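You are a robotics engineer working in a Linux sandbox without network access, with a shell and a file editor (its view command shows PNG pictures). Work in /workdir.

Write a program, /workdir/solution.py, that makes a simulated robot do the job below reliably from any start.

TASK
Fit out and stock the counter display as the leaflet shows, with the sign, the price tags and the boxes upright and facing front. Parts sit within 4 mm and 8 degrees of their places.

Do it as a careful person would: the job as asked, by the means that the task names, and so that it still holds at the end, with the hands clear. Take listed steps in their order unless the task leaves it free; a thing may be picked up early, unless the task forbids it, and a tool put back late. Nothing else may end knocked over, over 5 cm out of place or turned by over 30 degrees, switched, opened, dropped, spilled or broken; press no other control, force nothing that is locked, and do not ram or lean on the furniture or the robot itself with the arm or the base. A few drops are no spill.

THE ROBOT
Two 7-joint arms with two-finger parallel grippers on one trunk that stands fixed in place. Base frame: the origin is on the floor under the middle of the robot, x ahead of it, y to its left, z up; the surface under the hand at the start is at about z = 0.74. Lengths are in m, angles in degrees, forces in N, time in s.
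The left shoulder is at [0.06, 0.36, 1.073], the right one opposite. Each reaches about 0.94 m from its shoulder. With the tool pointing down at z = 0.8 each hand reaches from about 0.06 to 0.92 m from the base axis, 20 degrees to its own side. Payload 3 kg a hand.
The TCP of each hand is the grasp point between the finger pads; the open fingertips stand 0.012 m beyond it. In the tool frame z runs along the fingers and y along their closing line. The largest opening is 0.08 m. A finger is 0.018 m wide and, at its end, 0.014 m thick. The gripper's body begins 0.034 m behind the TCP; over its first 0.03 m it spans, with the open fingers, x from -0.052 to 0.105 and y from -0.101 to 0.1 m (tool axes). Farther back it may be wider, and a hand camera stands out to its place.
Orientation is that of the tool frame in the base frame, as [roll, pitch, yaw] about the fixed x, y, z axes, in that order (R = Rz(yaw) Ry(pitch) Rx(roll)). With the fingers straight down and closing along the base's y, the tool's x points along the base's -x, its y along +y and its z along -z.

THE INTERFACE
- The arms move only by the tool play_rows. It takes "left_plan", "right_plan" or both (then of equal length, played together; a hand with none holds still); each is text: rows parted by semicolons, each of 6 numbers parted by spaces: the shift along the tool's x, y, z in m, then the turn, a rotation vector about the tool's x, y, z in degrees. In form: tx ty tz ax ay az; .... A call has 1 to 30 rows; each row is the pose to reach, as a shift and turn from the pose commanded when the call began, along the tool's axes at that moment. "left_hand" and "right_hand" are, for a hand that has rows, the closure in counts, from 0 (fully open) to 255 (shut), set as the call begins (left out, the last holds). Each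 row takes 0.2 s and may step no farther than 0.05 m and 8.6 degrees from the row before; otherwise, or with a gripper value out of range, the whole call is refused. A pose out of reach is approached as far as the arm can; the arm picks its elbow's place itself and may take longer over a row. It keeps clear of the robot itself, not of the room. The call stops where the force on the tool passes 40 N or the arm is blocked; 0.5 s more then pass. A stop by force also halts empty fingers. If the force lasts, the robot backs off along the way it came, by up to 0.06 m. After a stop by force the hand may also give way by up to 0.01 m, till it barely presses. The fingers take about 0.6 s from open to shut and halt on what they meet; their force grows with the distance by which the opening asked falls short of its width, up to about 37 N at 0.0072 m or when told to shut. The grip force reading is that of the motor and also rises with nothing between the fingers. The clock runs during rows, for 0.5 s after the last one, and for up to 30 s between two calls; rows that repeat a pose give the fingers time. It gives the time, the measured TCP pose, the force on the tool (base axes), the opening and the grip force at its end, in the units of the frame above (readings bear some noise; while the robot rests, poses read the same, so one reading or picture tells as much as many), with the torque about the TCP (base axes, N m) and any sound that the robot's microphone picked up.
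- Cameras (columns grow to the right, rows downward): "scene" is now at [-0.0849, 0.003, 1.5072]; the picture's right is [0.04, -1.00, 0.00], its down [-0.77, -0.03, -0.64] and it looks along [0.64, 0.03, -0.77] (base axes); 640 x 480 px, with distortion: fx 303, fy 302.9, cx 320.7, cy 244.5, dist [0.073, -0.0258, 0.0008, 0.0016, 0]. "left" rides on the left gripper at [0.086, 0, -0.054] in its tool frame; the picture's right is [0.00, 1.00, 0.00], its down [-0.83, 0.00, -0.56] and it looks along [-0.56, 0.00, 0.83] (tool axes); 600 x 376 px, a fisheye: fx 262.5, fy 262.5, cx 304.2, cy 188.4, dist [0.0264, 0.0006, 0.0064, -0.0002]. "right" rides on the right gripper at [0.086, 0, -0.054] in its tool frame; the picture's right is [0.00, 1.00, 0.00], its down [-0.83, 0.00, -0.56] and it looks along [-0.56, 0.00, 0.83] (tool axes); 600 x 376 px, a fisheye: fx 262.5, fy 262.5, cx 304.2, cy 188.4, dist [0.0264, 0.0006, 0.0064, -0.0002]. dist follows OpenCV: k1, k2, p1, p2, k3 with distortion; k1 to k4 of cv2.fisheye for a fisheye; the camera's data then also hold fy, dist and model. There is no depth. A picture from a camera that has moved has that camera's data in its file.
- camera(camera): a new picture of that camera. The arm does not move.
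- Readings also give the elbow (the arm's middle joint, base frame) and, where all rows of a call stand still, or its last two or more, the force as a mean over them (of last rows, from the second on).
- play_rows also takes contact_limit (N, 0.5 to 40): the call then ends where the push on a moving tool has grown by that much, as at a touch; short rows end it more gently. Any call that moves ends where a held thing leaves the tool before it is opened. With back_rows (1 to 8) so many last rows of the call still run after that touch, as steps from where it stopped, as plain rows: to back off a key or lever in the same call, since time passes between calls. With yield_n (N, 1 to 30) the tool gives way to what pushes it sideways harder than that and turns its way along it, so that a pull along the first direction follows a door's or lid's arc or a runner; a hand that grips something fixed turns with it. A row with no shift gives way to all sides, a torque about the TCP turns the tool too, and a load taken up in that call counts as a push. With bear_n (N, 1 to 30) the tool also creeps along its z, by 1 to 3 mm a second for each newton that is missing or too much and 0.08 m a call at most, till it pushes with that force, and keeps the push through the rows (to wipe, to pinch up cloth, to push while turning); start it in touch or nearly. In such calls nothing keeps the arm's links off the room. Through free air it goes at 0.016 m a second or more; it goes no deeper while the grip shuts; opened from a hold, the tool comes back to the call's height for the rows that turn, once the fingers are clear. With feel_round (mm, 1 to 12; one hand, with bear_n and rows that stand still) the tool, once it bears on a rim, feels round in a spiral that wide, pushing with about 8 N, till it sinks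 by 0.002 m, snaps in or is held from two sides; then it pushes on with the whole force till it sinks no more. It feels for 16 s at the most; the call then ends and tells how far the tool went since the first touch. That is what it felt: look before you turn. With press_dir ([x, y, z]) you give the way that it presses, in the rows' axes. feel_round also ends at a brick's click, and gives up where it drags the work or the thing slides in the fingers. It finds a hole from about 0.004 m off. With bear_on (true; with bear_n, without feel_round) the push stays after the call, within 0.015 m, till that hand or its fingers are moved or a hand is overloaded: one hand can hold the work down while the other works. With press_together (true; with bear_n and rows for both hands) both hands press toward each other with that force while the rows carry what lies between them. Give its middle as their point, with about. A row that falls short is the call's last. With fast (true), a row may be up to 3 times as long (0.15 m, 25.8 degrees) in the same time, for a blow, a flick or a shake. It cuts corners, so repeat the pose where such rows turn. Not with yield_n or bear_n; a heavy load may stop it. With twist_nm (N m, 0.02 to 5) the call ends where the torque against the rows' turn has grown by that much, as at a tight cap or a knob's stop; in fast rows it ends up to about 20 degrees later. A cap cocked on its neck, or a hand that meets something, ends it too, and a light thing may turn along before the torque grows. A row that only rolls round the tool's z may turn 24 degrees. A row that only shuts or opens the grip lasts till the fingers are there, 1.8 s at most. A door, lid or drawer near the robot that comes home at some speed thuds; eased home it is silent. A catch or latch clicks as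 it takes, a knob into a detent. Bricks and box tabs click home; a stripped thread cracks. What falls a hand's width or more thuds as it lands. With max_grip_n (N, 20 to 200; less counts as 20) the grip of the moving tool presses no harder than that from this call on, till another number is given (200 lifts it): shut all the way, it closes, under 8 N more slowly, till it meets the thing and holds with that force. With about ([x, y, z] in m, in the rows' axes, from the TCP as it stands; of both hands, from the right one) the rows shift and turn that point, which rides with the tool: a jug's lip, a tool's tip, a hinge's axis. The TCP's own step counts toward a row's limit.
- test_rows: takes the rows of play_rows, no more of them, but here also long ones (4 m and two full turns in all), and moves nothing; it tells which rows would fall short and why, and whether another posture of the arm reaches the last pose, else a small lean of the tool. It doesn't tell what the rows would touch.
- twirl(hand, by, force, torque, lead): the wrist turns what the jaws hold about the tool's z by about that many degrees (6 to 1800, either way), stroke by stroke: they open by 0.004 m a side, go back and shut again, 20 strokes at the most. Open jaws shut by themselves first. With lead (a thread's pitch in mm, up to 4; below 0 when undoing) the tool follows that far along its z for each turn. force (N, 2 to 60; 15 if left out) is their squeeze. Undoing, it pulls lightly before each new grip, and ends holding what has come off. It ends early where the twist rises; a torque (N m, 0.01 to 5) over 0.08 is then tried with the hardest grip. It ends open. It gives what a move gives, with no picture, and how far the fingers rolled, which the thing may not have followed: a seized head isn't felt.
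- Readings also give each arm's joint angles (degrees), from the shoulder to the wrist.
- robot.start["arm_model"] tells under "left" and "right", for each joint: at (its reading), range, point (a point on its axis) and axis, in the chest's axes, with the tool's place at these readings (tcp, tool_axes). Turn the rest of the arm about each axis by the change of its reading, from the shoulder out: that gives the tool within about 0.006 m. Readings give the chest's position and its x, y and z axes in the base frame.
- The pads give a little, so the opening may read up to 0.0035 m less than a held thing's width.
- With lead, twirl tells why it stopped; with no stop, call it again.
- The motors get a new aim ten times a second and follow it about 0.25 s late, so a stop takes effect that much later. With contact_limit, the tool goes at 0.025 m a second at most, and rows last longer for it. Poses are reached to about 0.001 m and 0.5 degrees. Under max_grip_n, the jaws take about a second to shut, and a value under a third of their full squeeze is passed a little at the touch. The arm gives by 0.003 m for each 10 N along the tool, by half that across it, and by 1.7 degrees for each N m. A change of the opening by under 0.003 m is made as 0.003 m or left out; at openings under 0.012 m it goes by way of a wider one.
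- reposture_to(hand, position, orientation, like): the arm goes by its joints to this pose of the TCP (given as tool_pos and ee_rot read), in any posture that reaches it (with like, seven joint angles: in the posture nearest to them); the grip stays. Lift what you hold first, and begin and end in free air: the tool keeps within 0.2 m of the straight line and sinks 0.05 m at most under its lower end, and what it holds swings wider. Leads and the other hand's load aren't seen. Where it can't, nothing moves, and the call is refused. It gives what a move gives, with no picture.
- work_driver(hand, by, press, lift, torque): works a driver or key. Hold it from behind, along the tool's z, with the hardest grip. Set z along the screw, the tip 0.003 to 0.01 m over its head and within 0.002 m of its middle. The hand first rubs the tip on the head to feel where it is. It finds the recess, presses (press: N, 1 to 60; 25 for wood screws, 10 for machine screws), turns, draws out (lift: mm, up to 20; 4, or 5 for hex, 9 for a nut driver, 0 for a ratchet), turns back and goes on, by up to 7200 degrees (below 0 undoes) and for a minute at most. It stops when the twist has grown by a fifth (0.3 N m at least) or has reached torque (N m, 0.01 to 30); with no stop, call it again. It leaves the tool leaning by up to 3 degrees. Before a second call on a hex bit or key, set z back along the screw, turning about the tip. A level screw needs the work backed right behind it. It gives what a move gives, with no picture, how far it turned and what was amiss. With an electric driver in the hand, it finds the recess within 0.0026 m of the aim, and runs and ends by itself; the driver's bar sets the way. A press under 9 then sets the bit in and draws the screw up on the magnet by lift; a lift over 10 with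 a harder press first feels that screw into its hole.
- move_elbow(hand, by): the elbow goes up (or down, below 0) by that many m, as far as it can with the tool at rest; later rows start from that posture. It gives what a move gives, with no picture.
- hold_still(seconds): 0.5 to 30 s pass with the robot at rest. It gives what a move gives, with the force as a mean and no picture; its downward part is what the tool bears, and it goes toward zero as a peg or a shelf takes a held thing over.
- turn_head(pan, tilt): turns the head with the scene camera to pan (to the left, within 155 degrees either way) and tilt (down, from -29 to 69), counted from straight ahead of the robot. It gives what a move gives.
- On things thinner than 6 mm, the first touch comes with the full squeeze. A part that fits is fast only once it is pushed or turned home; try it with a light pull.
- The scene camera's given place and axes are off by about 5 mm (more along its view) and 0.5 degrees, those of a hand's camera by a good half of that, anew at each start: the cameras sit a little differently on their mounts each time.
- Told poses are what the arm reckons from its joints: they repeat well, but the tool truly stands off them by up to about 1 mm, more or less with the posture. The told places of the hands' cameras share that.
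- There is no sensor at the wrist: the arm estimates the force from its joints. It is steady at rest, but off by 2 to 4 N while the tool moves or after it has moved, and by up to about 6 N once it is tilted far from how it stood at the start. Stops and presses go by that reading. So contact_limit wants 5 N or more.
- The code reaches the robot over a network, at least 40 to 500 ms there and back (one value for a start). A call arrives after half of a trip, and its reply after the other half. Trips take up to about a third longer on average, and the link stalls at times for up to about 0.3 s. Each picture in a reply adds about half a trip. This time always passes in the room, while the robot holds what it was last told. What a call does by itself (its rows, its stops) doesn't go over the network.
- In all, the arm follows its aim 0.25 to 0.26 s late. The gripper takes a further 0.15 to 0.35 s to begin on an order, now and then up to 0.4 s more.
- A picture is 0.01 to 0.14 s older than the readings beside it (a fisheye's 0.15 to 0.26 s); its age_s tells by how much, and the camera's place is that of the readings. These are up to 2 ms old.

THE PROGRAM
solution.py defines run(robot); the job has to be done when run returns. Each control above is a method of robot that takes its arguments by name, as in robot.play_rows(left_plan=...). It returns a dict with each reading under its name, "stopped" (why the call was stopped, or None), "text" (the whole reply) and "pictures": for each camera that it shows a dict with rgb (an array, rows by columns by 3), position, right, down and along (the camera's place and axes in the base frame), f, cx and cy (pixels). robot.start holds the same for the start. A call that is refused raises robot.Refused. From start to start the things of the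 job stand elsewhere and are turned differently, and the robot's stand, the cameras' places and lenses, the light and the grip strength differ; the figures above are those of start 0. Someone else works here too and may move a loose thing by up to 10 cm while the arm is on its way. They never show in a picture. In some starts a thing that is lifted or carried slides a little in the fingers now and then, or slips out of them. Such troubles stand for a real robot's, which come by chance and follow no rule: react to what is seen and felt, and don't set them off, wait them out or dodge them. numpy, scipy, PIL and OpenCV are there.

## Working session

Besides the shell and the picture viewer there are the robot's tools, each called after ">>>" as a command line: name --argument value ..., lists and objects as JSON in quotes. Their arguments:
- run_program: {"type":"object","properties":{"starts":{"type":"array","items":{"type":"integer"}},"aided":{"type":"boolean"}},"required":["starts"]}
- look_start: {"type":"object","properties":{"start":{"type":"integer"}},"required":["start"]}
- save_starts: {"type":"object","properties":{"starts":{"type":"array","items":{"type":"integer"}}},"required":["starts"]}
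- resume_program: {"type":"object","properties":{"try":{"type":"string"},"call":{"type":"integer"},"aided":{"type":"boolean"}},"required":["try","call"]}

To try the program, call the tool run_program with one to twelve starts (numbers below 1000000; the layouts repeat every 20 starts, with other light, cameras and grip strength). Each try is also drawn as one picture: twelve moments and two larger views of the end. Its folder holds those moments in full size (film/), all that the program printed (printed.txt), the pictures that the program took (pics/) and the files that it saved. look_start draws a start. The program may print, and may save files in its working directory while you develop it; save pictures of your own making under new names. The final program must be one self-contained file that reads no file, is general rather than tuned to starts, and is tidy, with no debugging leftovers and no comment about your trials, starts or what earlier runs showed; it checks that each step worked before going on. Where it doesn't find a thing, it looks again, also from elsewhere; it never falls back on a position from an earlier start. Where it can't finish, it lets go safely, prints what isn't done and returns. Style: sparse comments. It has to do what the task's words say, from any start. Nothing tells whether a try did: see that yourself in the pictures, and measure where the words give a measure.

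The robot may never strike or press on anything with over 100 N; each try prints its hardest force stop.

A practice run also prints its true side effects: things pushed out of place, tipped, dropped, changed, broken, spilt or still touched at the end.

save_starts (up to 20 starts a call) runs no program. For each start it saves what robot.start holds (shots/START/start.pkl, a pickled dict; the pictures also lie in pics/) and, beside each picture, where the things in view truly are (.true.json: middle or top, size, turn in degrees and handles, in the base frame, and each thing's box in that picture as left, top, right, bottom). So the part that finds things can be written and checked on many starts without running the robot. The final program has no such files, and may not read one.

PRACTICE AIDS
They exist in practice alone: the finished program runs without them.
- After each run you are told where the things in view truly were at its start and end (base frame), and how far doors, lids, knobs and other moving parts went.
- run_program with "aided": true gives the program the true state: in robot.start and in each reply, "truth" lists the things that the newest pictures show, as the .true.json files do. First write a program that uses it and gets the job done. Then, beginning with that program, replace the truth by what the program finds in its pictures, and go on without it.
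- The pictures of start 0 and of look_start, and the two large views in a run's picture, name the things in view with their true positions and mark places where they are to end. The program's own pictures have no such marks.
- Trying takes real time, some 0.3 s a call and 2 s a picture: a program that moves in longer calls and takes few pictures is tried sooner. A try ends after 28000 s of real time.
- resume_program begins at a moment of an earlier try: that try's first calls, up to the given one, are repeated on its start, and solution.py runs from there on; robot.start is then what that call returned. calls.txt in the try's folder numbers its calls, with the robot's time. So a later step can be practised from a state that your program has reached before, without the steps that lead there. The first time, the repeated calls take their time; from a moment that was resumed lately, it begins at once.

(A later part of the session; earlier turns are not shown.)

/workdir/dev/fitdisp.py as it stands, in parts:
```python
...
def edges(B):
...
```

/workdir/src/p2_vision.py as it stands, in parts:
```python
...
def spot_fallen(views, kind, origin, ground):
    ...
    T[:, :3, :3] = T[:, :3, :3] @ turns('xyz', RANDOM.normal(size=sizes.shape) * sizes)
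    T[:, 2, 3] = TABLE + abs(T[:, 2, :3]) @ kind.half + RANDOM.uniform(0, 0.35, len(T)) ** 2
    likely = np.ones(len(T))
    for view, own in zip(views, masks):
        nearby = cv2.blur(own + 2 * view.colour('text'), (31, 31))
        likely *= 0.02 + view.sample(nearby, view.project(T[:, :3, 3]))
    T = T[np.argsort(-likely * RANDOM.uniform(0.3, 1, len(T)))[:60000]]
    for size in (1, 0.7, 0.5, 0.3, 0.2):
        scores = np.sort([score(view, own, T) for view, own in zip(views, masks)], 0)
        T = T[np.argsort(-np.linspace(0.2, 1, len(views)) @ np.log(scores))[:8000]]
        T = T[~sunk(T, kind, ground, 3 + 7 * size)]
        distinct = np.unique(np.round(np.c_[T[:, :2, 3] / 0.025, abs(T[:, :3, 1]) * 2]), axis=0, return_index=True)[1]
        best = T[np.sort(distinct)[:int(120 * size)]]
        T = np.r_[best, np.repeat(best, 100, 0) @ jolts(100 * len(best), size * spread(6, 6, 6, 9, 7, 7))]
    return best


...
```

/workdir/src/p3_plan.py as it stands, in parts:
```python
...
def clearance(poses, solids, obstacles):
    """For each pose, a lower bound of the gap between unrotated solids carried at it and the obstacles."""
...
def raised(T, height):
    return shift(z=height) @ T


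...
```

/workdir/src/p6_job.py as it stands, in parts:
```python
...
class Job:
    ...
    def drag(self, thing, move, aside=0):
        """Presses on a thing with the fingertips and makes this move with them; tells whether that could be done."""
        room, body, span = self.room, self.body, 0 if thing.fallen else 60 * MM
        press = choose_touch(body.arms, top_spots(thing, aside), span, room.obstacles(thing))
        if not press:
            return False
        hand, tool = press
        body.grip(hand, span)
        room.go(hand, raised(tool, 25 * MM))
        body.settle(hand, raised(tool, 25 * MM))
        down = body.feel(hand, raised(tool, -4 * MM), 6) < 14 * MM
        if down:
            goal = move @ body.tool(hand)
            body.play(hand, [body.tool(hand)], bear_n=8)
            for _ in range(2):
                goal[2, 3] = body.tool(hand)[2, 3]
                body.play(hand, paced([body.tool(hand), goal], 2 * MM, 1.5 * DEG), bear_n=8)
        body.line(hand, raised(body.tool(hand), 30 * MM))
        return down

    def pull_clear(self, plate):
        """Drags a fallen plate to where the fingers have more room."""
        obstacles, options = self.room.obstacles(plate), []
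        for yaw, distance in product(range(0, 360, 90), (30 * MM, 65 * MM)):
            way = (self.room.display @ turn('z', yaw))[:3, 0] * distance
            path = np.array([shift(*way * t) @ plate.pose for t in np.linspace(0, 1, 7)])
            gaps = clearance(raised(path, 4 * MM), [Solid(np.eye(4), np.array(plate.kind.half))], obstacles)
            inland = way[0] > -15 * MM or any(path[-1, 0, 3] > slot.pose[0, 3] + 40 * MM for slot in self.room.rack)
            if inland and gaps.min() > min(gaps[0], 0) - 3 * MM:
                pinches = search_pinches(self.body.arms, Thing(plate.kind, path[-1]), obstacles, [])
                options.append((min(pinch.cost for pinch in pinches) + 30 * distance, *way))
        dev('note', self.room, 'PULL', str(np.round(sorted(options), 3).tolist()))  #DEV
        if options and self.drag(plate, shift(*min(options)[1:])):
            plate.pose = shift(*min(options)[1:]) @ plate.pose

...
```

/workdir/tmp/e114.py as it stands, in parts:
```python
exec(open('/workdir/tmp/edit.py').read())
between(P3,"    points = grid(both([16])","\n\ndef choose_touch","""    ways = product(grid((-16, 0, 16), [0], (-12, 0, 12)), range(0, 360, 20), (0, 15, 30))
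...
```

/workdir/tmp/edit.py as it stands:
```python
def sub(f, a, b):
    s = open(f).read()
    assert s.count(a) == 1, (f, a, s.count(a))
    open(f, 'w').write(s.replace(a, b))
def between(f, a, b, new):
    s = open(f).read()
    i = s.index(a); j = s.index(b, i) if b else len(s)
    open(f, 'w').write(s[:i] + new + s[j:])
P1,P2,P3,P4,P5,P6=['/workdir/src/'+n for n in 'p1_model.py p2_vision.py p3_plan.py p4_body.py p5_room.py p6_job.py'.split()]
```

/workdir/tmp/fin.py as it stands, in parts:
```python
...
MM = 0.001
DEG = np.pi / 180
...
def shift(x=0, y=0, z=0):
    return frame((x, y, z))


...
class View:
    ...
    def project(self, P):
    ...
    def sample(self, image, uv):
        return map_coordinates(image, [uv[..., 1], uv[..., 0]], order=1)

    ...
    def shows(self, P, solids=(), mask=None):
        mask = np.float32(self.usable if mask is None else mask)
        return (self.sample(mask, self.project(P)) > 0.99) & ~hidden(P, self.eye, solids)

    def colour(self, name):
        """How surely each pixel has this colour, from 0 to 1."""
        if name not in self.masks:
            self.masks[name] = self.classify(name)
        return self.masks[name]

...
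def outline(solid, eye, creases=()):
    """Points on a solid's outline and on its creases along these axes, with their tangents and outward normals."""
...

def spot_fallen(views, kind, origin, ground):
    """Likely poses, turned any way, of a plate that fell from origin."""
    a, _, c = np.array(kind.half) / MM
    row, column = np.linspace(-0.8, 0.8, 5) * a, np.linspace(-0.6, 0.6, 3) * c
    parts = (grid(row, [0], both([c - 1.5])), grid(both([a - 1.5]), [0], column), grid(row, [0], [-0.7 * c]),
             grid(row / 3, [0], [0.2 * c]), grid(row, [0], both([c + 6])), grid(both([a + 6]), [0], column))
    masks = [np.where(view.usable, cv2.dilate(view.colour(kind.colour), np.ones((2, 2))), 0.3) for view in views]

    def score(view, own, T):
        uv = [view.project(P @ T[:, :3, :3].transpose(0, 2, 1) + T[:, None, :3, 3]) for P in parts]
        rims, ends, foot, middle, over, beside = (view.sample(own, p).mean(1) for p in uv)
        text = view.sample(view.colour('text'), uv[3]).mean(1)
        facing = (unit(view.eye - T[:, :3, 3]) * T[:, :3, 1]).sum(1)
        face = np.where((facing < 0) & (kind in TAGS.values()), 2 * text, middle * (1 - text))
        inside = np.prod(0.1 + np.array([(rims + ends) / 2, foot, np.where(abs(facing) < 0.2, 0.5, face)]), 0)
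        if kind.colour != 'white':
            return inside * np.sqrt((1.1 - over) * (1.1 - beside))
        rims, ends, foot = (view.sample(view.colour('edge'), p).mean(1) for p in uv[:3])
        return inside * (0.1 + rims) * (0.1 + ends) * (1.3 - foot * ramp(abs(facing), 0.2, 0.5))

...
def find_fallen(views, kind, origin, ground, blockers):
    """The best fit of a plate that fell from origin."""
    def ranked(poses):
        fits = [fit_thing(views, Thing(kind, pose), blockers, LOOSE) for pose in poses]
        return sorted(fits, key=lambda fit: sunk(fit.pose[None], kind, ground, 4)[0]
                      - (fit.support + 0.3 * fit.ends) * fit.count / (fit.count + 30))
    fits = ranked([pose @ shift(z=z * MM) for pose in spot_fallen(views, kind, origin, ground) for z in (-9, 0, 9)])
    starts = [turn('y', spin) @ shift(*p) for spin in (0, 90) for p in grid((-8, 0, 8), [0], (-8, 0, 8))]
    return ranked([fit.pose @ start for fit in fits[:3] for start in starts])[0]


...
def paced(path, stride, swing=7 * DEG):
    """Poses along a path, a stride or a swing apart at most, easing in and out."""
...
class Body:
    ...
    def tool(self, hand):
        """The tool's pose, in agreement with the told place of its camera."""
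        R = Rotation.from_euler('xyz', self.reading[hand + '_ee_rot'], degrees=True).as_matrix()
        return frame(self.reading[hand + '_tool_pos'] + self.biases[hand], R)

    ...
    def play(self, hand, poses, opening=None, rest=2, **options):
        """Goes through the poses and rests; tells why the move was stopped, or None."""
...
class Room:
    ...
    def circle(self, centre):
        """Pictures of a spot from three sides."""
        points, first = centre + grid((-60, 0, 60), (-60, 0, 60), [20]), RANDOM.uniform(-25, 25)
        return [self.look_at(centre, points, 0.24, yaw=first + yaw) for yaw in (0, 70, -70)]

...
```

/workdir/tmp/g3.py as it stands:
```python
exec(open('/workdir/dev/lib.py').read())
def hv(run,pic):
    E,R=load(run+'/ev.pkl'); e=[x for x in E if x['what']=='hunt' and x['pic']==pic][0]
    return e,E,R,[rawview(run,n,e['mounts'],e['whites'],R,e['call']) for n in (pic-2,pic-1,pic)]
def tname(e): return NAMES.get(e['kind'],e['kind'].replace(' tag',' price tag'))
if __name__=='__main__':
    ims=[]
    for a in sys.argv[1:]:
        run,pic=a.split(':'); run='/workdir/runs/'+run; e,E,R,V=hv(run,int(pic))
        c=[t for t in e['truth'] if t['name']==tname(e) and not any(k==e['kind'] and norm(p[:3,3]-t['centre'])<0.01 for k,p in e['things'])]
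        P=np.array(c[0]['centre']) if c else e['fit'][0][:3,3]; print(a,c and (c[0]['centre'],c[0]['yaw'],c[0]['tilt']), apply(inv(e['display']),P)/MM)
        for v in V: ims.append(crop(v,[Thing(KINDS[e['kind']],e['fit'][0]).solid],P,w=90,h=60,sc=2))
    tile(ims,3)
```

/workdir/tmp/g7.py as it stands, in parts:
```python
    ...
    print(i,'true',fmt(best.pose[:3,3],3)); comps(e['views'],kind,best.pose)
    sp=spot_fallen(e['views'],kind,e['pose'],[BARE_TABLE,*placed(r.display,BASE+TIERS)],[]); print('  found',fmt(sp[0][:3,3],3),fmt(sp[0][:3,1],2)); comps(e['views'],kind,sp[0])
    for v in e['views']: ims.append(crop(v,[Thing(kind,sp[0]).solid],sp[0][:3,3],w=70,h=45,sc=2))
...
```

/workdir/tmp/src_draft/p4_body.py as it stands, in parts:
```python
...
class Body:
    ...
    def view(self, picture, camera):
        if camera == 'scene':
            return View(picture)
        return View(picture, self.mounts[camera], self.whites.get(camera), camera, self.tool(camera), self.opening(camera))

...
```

>>> run_program --starts '[22,24,32,35]' --aided true

```text
start 22: the program ran to its end; ended at 1332 s after 573 calls; force stops 0; side effects: none; picture: runs/061_start22/film.png
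truly, at the start (base frame, m): counter display middle [0.611, 0.172, 0.797], turned -91.0 degrees; white price tag middle [0.335, 0.139, 0.779], turned -91.0 degrees; red price tag middle [0.339, 0.359, 0.779], turned -91.0 degrees; yellow price tag middle [0.333, 0.029, 0.779], turned -91.0 degrees; green price tag middle [0.337, 0.249, 0.779], turned -91.0 degrees; shelf divider middle [0.398, 0.368, 0.784], turned -91.0 degrees; shelf divider middle [0.391, 0.018, 0.784], turned -91.0 degrees; header sign middle [0.394, 0.193, 0.825], turned -91.0 degrees; mini cling film roll middle [0.437, 0.518, 0.767], turned 2.0 degrees; mini cling film roll middle [0.437, 0.606, 0.767], turned -2.0 degrees; mini cling film roll middle [0.436, 0.694, 0.767], turned 1.0 degrees; mini cling film box middle [0.662, 0.499, 0.766], turned 1.0 degrees; mini cling film box middle [0.662, 0.574, 0.766], turned -1.0 degrees; mini cling film box middle [0.661, 0.649, 0.766], turned 1.0 degrees; mini cling film box middle [0.661, 0.724, 0.766], turned -1.0 degrees; snack bag roll middle [0.459, -0.159, 0.767], turned -179.0 degrees
truly, at the end (base frame, m): counter display middle [0.612, 0.172, 0.797], turned -91.0 degrees; white price tag middle [0.432, 0.285, 0.748], turned -91.0 degrees; red price tag middle [0.462, 0.063, 0.777], turned -92.0 degrees; yellow price tag middle [0.616, 0.284, 0.838], turned -91.0 degrees; green price tag middle [0.61, 0.06, 0.838], turned -92.0 degrees; shelf divider middle [0.685, 0.17, 0.859], turned -1.0 degrees; shelf divider middle [0.538, 0.174, 0.798], turned 179.0 degrees; header sign middle [0.76, 0.167, 0.9], turned -91.0 degrees; mini cling film roll middle [0.437, 0.518, 0.767], turned 2.0 degrees; mini cling film roll middle [0.437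, 0.606, 0.767], turned -2.0 degrees; mini cling film roll middle [0.436, 0.694, 0.767], turned 1.0 degrees; mini cling film box middle [0.662, 0.499, 0.766], turned 1.0 degrees; mini cling film box middle [0.662, 0.574, 0.766], turned -1.0 degrees; mini cling film box middle [0.661, 0.649, 0.766], turned 1.0 degrees; mini cling film box middle [0.661, 0.724, 0.766], turned -1.0 degrees; snack bag roll middle [0.459, -0.159, 0.767], turned -179.0 degrees
yellow tag: dropped
white tag: dropped
[('yellow tag', True), ('white tag', False)]

start 24: the program ran to its end; ended at 2220 s after 822 calls; force stops 2, the hardest at 41 N; side effects: none; picture: runs/061_start24/film.png
truly, at the start (base frame, m): counter display middle [0.58, 0.059, 0.797], turned -90.0 degrees; white price tag middle [0.314, 0.021, 0.779], turned -88.0 degrees; red price tag middle [0.305, 0.241, 0.779], turned -88.0 degrees; yellow price tag middle [0.319, -0.089, 0.779], turned -88.0 degrees; green price tag middle [0.31, 0.131, 0.779], turned -88.0 degrees; shelf divider middle [0.363, 0.254, 0.784], turned -88.0 degrees; shelf divider middle [0.377, -0.096, 0.784], turned -88.0 degrees; header sign middle [0.37, 0.079, 0.825], turned -88.0 degrees; mini cling film roll middle [0.41, 0.409, 0.767], turned 4.0 degrees; mini cling film roll middle [0.407, 0.497, 0.767], turned 0.0 degrees; mini cling film roll middle [0.404, 0.585, 0.767], turned 3.0 degrees; mini cling film box middle [0.636, 0.397, 0.766], turned 3.0 degrees; mini cling film box middle [0.633, 0.472, 0.766], turned 1.0 degrees; mini cling film box middle [0.631, 0.547, 0.766], turned 3.0 degrees; mini cling film box middle [0.628, 0.622, 0.766], turned 1.0 degrees; snack bag roll middle [0.4, -0.257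, 0.767], turned -177.0 degrees
truly, at the end (base frame, m): counter display middle [0.579, 0.059, 0.797], turned -90.0 degrees; white price tag middle [0.431, 0.171, 0.777], turned -90.0 degrees; red price tag middle [0.433, -0.054, 0.777], turned -90.0 degrees; yellow price tag middle [0.58, 0.171, 0.838], turned -90.0 degrees; green price tag middle [0.581, -0.053, 0.838], turned -90.0 degrees; shelf divider middle [0.506, 0.059, 0.798], turned 0.0 degrees; shelf divider middle [0.653, 0.059, 0.859], turned -179.0 degrees; header sign middle [0.726, 0.059, 0.9], turned -90.0 degrees; mini cling film roll middle [0.41, 0.409, 0.767], turned 4.0 degrees; mini cling film roll middle [0.407, 0.497, 0.767], turned 0.0 degrees; mini cling film roll middle [0.404, 0.585, 0.767], turned 3.0 degrees; mini cling film box middle [0.636, 0.397, 0.766], turned 3.0 degrees; mini cling film box middle [0.633, 0.472, 0.766], turned 1.0 degrees; mini cling film box middle [0.631, 0.547, 0.766], turned 3.0 degrees; mini cling film box middle [0.628, 0.622, 0.766], turned 1.0 degrees; snack bag roll middle [0.4, -0.257, 0.767], turned -177.0 degrees
yellow tag: dropped
green tag: dropped
green tag: no hand could lift it
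green tag: no hand could lift it
white tag: dropped
red tag: dropped
[('yellow tag', True), ('green tag', True), ('white tag', True), ('red tag', True)]

start 32: the program ran to its end; ended at 1316 s after 558 calls; force stops 0; side effects: none; picture: runs/061_start32/film.png
truly, at the start (base frame, m): counter display middle [0.65, 0.175, 0.797], turned -87.0 degrees; white price tag middle [0.358, 0.076, 0.779], turned -90.0 degrees; red price tag middle [0.359, 0.296, 0.779], turned -90.0 degrees; yellow price tag middle [0.358, -0.034, 0.779], turned -90.0 degrees; green price tag middle [0.358, 0.186, 0.779], turned -90.0 degrees; shelf divider middle [0.417, 0.305, 0.784], turned -90.0 degrees; shelf divider middle [0.416, -0.045, 0.784], turned -90.0 degrees; header sign middle [0.416, 0.13, 0.825], turned -90.0 degrees; mini cling film roll middle [0.473, 0.517, 0.767], turned 5.0 degrees; mini cling film roll middle [0.468, 0.605, 0.767], turned 1.0 degrees; mini cling film roll middle [0.464, 0.693, 0.767], turned 4.0 degrees; mini cling film box middle [0.699, 0.508, 0.766], turned 4.0 degrees; mini cling film box middle [0.695, 0.583, 0.766], turned 2.0 degrees; mini cling film box middle [0.691, 0.658, 0.766], turned 3.0 degrees; mini cling film box middle [0.687, 0.733, 0.766], turned 1.0 degrees; snack bag roll middle [0.583, -0.156, 0.767], turned -178.0 degrees
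truly, at the end (base frame, m): counter display middle [0.65, 0.175, 0.797], turned -87.0 degrees; white price tag middle [0.497, 0.279, 0.777], turned -87.0 degrees; red price tag middle [0.51, 0.055, 0.777], turned -87.0 degrees; yellow price tag middle [0.645, 0.287, 0.838], turned -87.0 degrees; green price tag middle [0.658, 0.062, 0.838], turned -87.0 degrees; shelf divider middle [0.724, 0.179, 0.859], turned 3.0 degrees; shelf divider middle [0.576, 0.171, 0.798], turned -177.0 degrees; header sign middle [0.797, 0.182, 0.9], turned -87.0 degrees; mini cling film roll middle [0.473, 0.517, 0.767], turned 5.0 degrees; mini cling film roll middle [0.468, 0.605, 0.767], turned 1.0 degrees; mini cling film roll middle [0.464, 0.693, 0.767], turned 4.0 degrees; mini cling film box middle [0.699, 0.508, 0.766], turned 4.0 degrees; mini cling film box middle [0.695, 0.583, 0.766], turned 2.0 degrees; mini cling film box middle [0.691, 0.658, 0.766], turned 3.0 degrees; mini cling film box middle [0.687, 0.733, 0.766], turned 1.0 degrees; snack bag roll middle [0.583, -0.156, 0.767], turned -178.0 degrees
yellow tag: dropped
white tag: dropped
red tag: dropped
[('yellow tag', True), ('white tag', True), ('red tag', True)]

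start 35: the program ran to its end; ended at 986 s after 418 calls; force stops 0; side effects: none; picture: runs/061_start35/film.png
truly, at the start (base frame, m): counter display middle [0.587, 0.098, 0.797], turned -91.0 degrees; white price tag middle [0.314, 0.066, 0.779], turned -90.0 degrees; red price tag middle [0.316, 0.286, 0.779], turned -90.0 degrees; yellow price tag middle [0.314, -0.044, 0.779], turned -90.0 degrees; green price tag middle [0.315, 0.176, 0.779], turned -90.0 degrees; shelf divider middle [0.374, 0.296, 0.784], turned -90.0 degrees; shelf divider middle [0.372, -0.054, 0.784], turned -90.0 degrees; header sign middle [0.373, 0.121, 0.825], turned -90.0 degrees; mini cling film roll middle [0.424, 0.457, 0.767], turned 0.0 degrees; mini cling film roll middle [0.427, 0.545, 0.767], turned -4.0 degrees; mini cling film roll middle [0.43, 0.633, 0.767], turned -1.0 degrees; mini cling film box middle [0.648, 0.428, 0.766], turned -1.0 degrees; mini cling film box middle [0.651, 0.503, 0.766], turned -3.0 degrees; mini cling film box middle [0.653, 0.578, 0.766], turned -2.0 degrees; mini cling film box middle [0.656, 0.653, 0.766], turned -4.0 degrees; snack bag roll middle [0.41, -0.22, 0.767], turned -176.0 degrees
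truly, at the end (base frame, m): counter display middle [0.587, 0.098, 0.797], turned -91.0 degrees; white price tag middle [0.443, 0.215, 0.777], turned -91.0 degrees; red price tag middle [0.438, -0.01, 0.777], turned -91.0 degrees; yellow price tag middle [0.591, 0.211, 0.838], turned -91.0 degrees; green price tag middle [0.586, -0.014, 0.838], turned -91.0 degrees; shelf divider middle [0.513, 0.1, 0.798], turned -1.0 degrees; shelf divider middle [0.66, 0.097, 0.859], turned 179.0 degrees; header sign middle [0.734, 0.094, 0.9], turned -91.0 degrees; mini cling film roll middle [0.424, 0.457, 0.767], turned 0.0 degrees; mini cling film roll middle [0.427, 0.545, 0.767], turned -4.0 degrees; mini cling film roll middle [0.43, 0.633, 0.767], turned -1.0 degrees; mini cling film box middle [0.648, 0.428, 0.766], turned -1.0 degrees; mini cling film box middle [0.651, 0.503, 0.766], turned -3.0 degrees; mini cling film box middle [0.653, 0.578, 0.766], turned -2.0 degrees; mini cling film box middle [0.656, 0.653, 0.766], turned -4.0 degrees; snack bag roll middle [0.41, -0.22, 0.767], turned -176.0 degrees
green tag: dropped
red tag: dropped
[('green tag', True), ('red tag', True)]
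```

```bash
cd /workdir; grep -h TILTS runs/061_*/log.txt | tail -12; grep -B8 -A6 " STOP " runs/061_start24/log.txt | grep -v -E "reposture|hold_still" | cut -c1-200; grep -E "hunt|RESULT" runs/061_start22/log.txt | cut -c1-150; P=$(grep hunt runs/061_start22/log.txt | sed -n 2p | awk '{print substr($2,2)}'); python3 tmp/g3.py 061_start22:$P
```

```text
TILTS [('whi', 0), ('red', 0), ('yel', 0), ('gre', 0)]
TILTS [('whi', 77), ('red', 0), ('yel', 0), ('gre', 0)]
TILTS [('whi', 0), ('red', 0), ('yel', 0), ('gre', 0)]
TILTS [('whi', 0), ('red', 0), ('yel', 0), ('gre', 0)]
TILTS [('whi', 0), ('red', 0), ('yel', 0), ('gre', 0)]
TILTS [('whi', 0), ('red', 0), ('yel', 0), ('gre', 0)]
TILTS [('whi', 0), ('red', 0), ('yel', 0), ('gre', 0)]
TILTS [('whi', 0), ('red', 0), ('yel', 0), ('gre', 0)]
TILTS [('whi', 0), ('red', 0), ('yel', 0), ('gre', 0)]
TILTS [('whi', 0), ('red', 0), ('yel', 0), ('gre', 0)]
TILTS [('whi', 0), ('red', 0), ('yel', 0), ('gre', 0)]
  again p63 #331 sup0.97 [0.3 -1.2 0.2 5.6 0.0 2.0] e0.94 true[-0.2 -0.1 -1.6] y1 t90 th-89 n232
  note p63 #331 PULL [[4.874, -0.065, -0.0, -0.0], [7.263, 0.0, -0.03, 0.0], [7.953, 0.0, -0.065, 0.0], [11.557, -0.03, -0.0, -0.0], [75.61, -0.0, 0.03, -0.0]]
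   #341 STOP stopped in row 13 (left hand): the force on the tool passed its limit at 40 N (the readings are from after the stop); the commanded pose is now the measured one
   #342 STOP stopped in row 13 (left hand): the force on the tool passed its limit at 41 N (the readings are from after the stop); the commanded pose is now the measured one
  note p63 #343 SETBACK no hand could lift it
  pre p64 #347 sup0.99 [-0.2 -0.0 -0.1 -0.0 -0.0 -0.1] e0.97 true[0.7 -0.4 0.2] y0 t0
  hunt p37 #171 sup0.99 [15.9 -3.4 -145.8 -57.7 -0.0 -0.3] e0.98 true[-0.3 -0.4 -1.4] y0 t60 th-58 n192
RESULT yellow tag True #271
  hunt p73 #343 sup0.57 [-18.1 -12.1 24.8 3.7 88.0 2.5] e0.20 true[-11.4 -30.9 -54.6] y-63 t77 th64 n145
  hunt p99 #453 sup0.59 [14.8 -6.6 4.8 0.4 87.9 -0.0] e0.20 true[-13.2 -28.4 -34.6] y-5 t77 th6 n119
RESULT white tag False #535
061_start22:73 ([0.432, 0.285, 0.748], -91.0, 77) [-108.06 -181.83    8.2 ]
```

View /workdir/tmp/a.png

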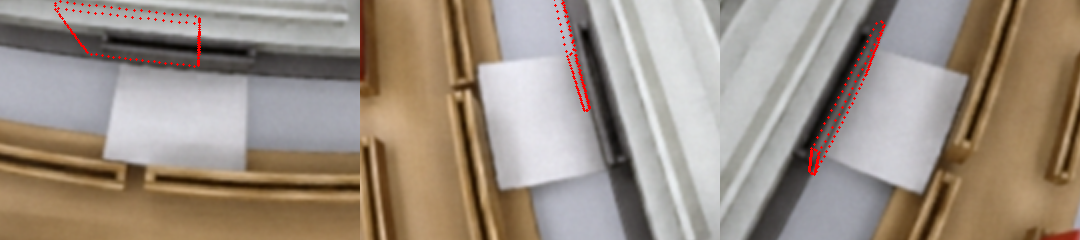

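```bash
cd /workdir; cat > tmp/e115.py <<'E'
exec(open('/workdir/tmp/edit.py').read())
sub(P6,"gaps = clearance(raised(path, 4 * MM),","gaps = clearance(raised(path, 2 * MM),")
sub(P6,"gaps.min() > min(gaps[0], 0) - 3 * MM","gaps.min() > min(gaps[0], 0) - 1.5 * MM")
sub(P6,"""                body.play(hand, paced([body.tool(hand), goal], 2 * MM, 1.5 * DEG), bear_n=8)
""","""                if body.play(hand, paced([body.tool(hand), goal], 2 * MM, 1.5 * DEG), bear_n=8) and thing.fallen:
                    break
""")
sub(P2,"""def spot_fallen(views, kind, origin, ground):""","""def strange_edges(view, solids):
    \"\"\"The picture's edges, with those of these solids toned down.\"\"\"
    P = np.concatenate([outline(s, view.eye, (0, 1, 2))[0] for s in solids if s.half.max() < 0.3])
    most = np.ones(view.usable.shape, np.float32)
    for uv in view.project(P[view.shows(P, solids)]).round().astype(int).tolist():
        cv2.circle(most, uv, 4, 0.15, -1)
    return np.minimum(view.colour('edge'), most)


def spot_fallen(views, kind, origin, ground, blockers):""")
sub(P2,"spot_fallen(views, kind, origin, ground) for z in (-9, 0, 9)])","likely for z in (-9, 0, 9)])")
sub(P2,"    fits = ranked([pose @ shift(z=z * MM)","    likely = spot_fallen(views, kind, origin, ground, blockers)\n    fits = ranked([pose @ shift(z=z * MM)")
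sub(P2,"(view.sample(view.colour('edge'), p).mean(1) for p in uv[:3])","(view.sample(edges[view], p).mean(1) for p in uv[:3])")
sub(P2,"""
    def score(view, own, T):""","""    edges = {view: strange_edges(view, blockers) for view in views}

    def score(view, own, T):""")
E
python3 tmp/e115.py; timeout 570 python3 tmp/g5.py w 2>&1 | cut -c1-150
```

```text
   sup 0.59 ends 0.78 n 202 0 white tag False [0.0] tilt 180 False yaw -97.0 False 9.4s
   sup 0.86 ends 0.64 n 159 7 white tag True [-1.8 0.3 -0.9] tilt 0 2 yaw -92.0 -92 8.9s
   sup 0.99 ends 0.98 n 238 9 white tag True [0.5 0.5 1.1] tilt 105 76 yaw -91.0 -91 8.7s
   sup 0.77 ends 0.70 n 151 20 white tag True [1.8 -0.3 -0.5] tilt 0 178 yaw -92.0 -92 8.7s
   sup 0.95 ends 0.99 n 180 26 white tag True [0.3 0.5 0.7] tilt 73 73 yaw -83.0 -83 8.5s
   sup 0.79 ends 0.75 n 196 29 white tag True [-0.2 1.0 2.3] tilt 100 101 yaw -92.0 -92 8.4s
   sup 0.94 ends 0.98 n 289 37 white tag True [0.8 -1.0 1.5] tilt 54 56 yaw -93.0 -93 8.8s
   sup 0.88 ends 0.95 n 147 42 white tag True [-0.5 0.5 2.4] tilt 62 64 yaw -86.0 -86 8.2s
   sup 1.00 ends 0.99 n 219 45 white tag True [1.0 -0.9 1.8] tilt 92 93 yaw -88.0 -88 8.3s
   sup 0.81 ends 0.97 n 265 46 white tag True [-0.1 0.4 2.0] tilt 54 56 yaw -89.0 -89 8.7s
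   sup 0.97 ends 1.00 n 227 49 white tag True [-0.3 0.4 1.1] tilt 71 71 yaw -90.0 -90 8.3s
   sup 0.45 ends 0.60 n 68 51 white tag False [0.0] tilt 39 False yaw -90.0 False 8.2s
   sup 0.55 ends 0.67 n 110 53 white tag False [0.0] tilt 77 False yaw -91.0 False 8.0s
   sup 0.77 ends 0.86 n 173 57 white tag True [0.8 0.8 3.0] tilt 54 55 yaw -88.0 -88 8.0s
   sup 0.99 ends 0.99 n 262 60 white tag True [0.3 0.4 2.3] tilt 81 81 yaw -86.0 -86 8.0s
```

```bash
cd /workdir; sed -i 's/placed(r.display,BASE+TIERS)\],\[\])/placed(r.display,BASE+TIERS)],r.blockers(th))/; s/print(i,.true.,fmt(best.pose\[:3,3\],3))/print(i,"true",fmt(best.pose[:3,3],3),best[1:])/' tmp/g7.py; python3 tmp/g7.py 51 53
```

```text
51 true [0.457 0.142 0.765] (np.float64(0.556910569105691), np.int64(137), np.float64(0.49523809523809526))
     own [1.00 1.00 1.00 1.00 0.49 0.67] edge [0.63 0.41 0.44] text 0.00 facing 0.49
     own [1.00 1.00 1.00 1.00 0.49 0.67] edge [0.55 0.50 0.37] text 0.00 facing 0.64
     own [1.00 1.00 1.00 1.00 0.50 0.64] edge [0.58 0.54 0.52] text 0.00 facing 0.63
  found [0.615 0.200 0.865] [-0.41 0.06 -0.91]
     own [0.89 1.00 1.00 0.98 0.89 0.85] edge [0.69 0.81 0.61] text 1.00 facing -0.21
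     own [0.66 0.54 0.94 1.00 0.57 0.38] edge [0.86 0.97 0.68] text 1.00 facing -0.31
     own [0.82 0.86 0.81 0.82 0.79 0.75] edge [0.78 0.75 0.84] text 0.54 facing -0.37
53 true [0.433 0.285 0.749] (np.float64(0.92), np.int64(161), np.float64(0.875))
     own [0.90 1.00 1.00 1.00 0.48 0.67] edge [0.85 0.63 0.32] text 0.00 facing 0.92
     own [1.00 1.00 1.00 1.00 0.44 0.67] edge [0.81 0.59 0.47] text 0.00 facing 0.94
     own [1.00 1.00 1.00 1.00 0.50 0.67] edge [0.79 0.62 0.31] text 0.00 facing 0.93
  found [0.585 0.296 0.870] [-0.40 -0.15 -0.90]
     own [0.93 1.00 1.00 0.86 1.00 0.83] edge [0.79 0.86 0.70] text 1.00 facing -0.22
     own [0.91 1.00 1.00 0.85 0.85 0.90] edge [0.60 0.65 0.59] text 0.60 facing -0.30
     own [0.72 0.76 0.81 0.99 0.72 0.82] edge [0.69 0.71 0.58] text 0.95 facing -0.40
```

View /workdir/tmp/a.png

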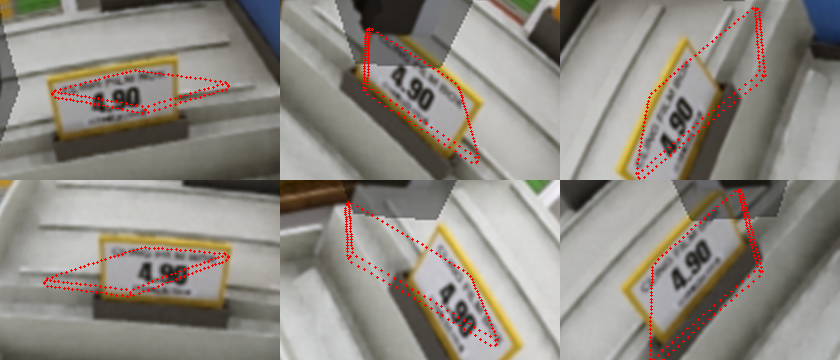

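```bash
cd /workdir; cp src/p2_vision.py tmp/p2_before116.py; cat > tmp/e116.py <<'E'
exec(open('/workdir/tmp/edit.py').read())
sub(P2,"    edges = {view: strange_edges(view, blockers) for view in views}\n","    edges = [strange_edges(view, blockers) for view in views]\n")
sub(P2,"def score(view, own, T):","def score(view, own, edge, T):")
sub(P2,"view.sample(edges[view], p)","view.sample(edge, p)")
sub(P2,"""        scores = np.sort([score(view, own, T) for view, own in zip(views, masks)], 0)
""","""        broad = [cv2.dilate(edge, np.ones((1 + 2 * int(4 * size),) * 2)) for edge in edges]
        scores = np.sort([score(*layers, T) for layers in zip(views, masks, broad)], 0)
""")
E
python3 tmp/e116.py; (timeout 570 python3 tmp/g5.py 0 7 9 20 26 29 37 42 | cut -c1-150) & (sleep 2; timeout 570 python3 tmp/g5.py 45 46 49 51 53 57 60 | cut -c1-150 > tmp/o2.txt); wait; cat tmp/o2.txt
```

```text
   sup 0.63 ends 0.80 n 218 0 white tag False [0.0] tilt 180 False yaw -97.0 False 9.2s
   sup 0.64 ends 0.08 n 147 7 white tag False [0.0] tilt 0 False yaw -92.0 False 8.1s
   sup 0.99 ends 0.98 n 241 9 white tag True [0.5 0.5 1.1] tilt 105 76 yaw -91.0 -91 8.6s
   sup 0.69 ends 0.40 n 181 20 white tag False [0.0] tilt 0 False yaw -92.0 False 8.7s
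   sup 0.96 ends 0.99 n 182 26 white tag True [0.3 0.4 0.3] tilt 73 71 yaw -83.0 -83 8.8s
   sup 0.79 ends 0.76 n 197 29 white tag True [-0.2 1.0 2.3] tilt 100 101 yaw -92.0 -92 8.6s
   sup 0.94 ends 0.98 n 289 37 white tag True [0.8 -1.0 1.5] tilt 54 56 yaw -93.0 -93 9.5s
   sup 0.87 ends 0.95 n 146 42 white tag True [-0.6 0.6 2.6] tilt 62 64 yaw -86.0 -86 8.5s
   sup 1.00 ends 0.99 n 219 45 white tag True [1.0 -0.9 1.8] tilt 92 93 yaw -88.0 -88 8.5s
   sup 0.80 ends 0.97 n 264 46 white tag True [-0.1 0.4 2.0] tilt 54 56 yaw -89.0 -89 8.8s
   sup 0.97 ends 1.00 n 227 49 white tag True [-0.3 0.4 1.0] tilt 71 71 yaw -90.0 -90 8.8s
   sup 0.52 ends 1.00 n 70 51 white tag False [0.0] tilt 39 False yaw -90.0 False 8.0s
   sup 0.56 ends 1.00 n 98 53 white tag False [0.0] tilt 77 False yaw -91.0 False 8.4s
   sup 0.77 ends 0.86 n 173 57 white tag True [0.8 0.8 3.0] tilt 54 55 yaw -88.0 -88 8.4s
   sup 0.99 ends 0.99 n 262 60 white tag True [0.3 0.4 2.3] tilt 81 81 yaw -86.0 -86 9.1s
```

```bash
cd /workdir; cp tmp/p2_before116.py src/p2_vision.py; rm -rf src_v28; cp -r src src_v28; ./build.sh final; cp solution.py final_v28.py; ./build.sh dev
```

```text
2158 solution.py
2271 solution.py
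```

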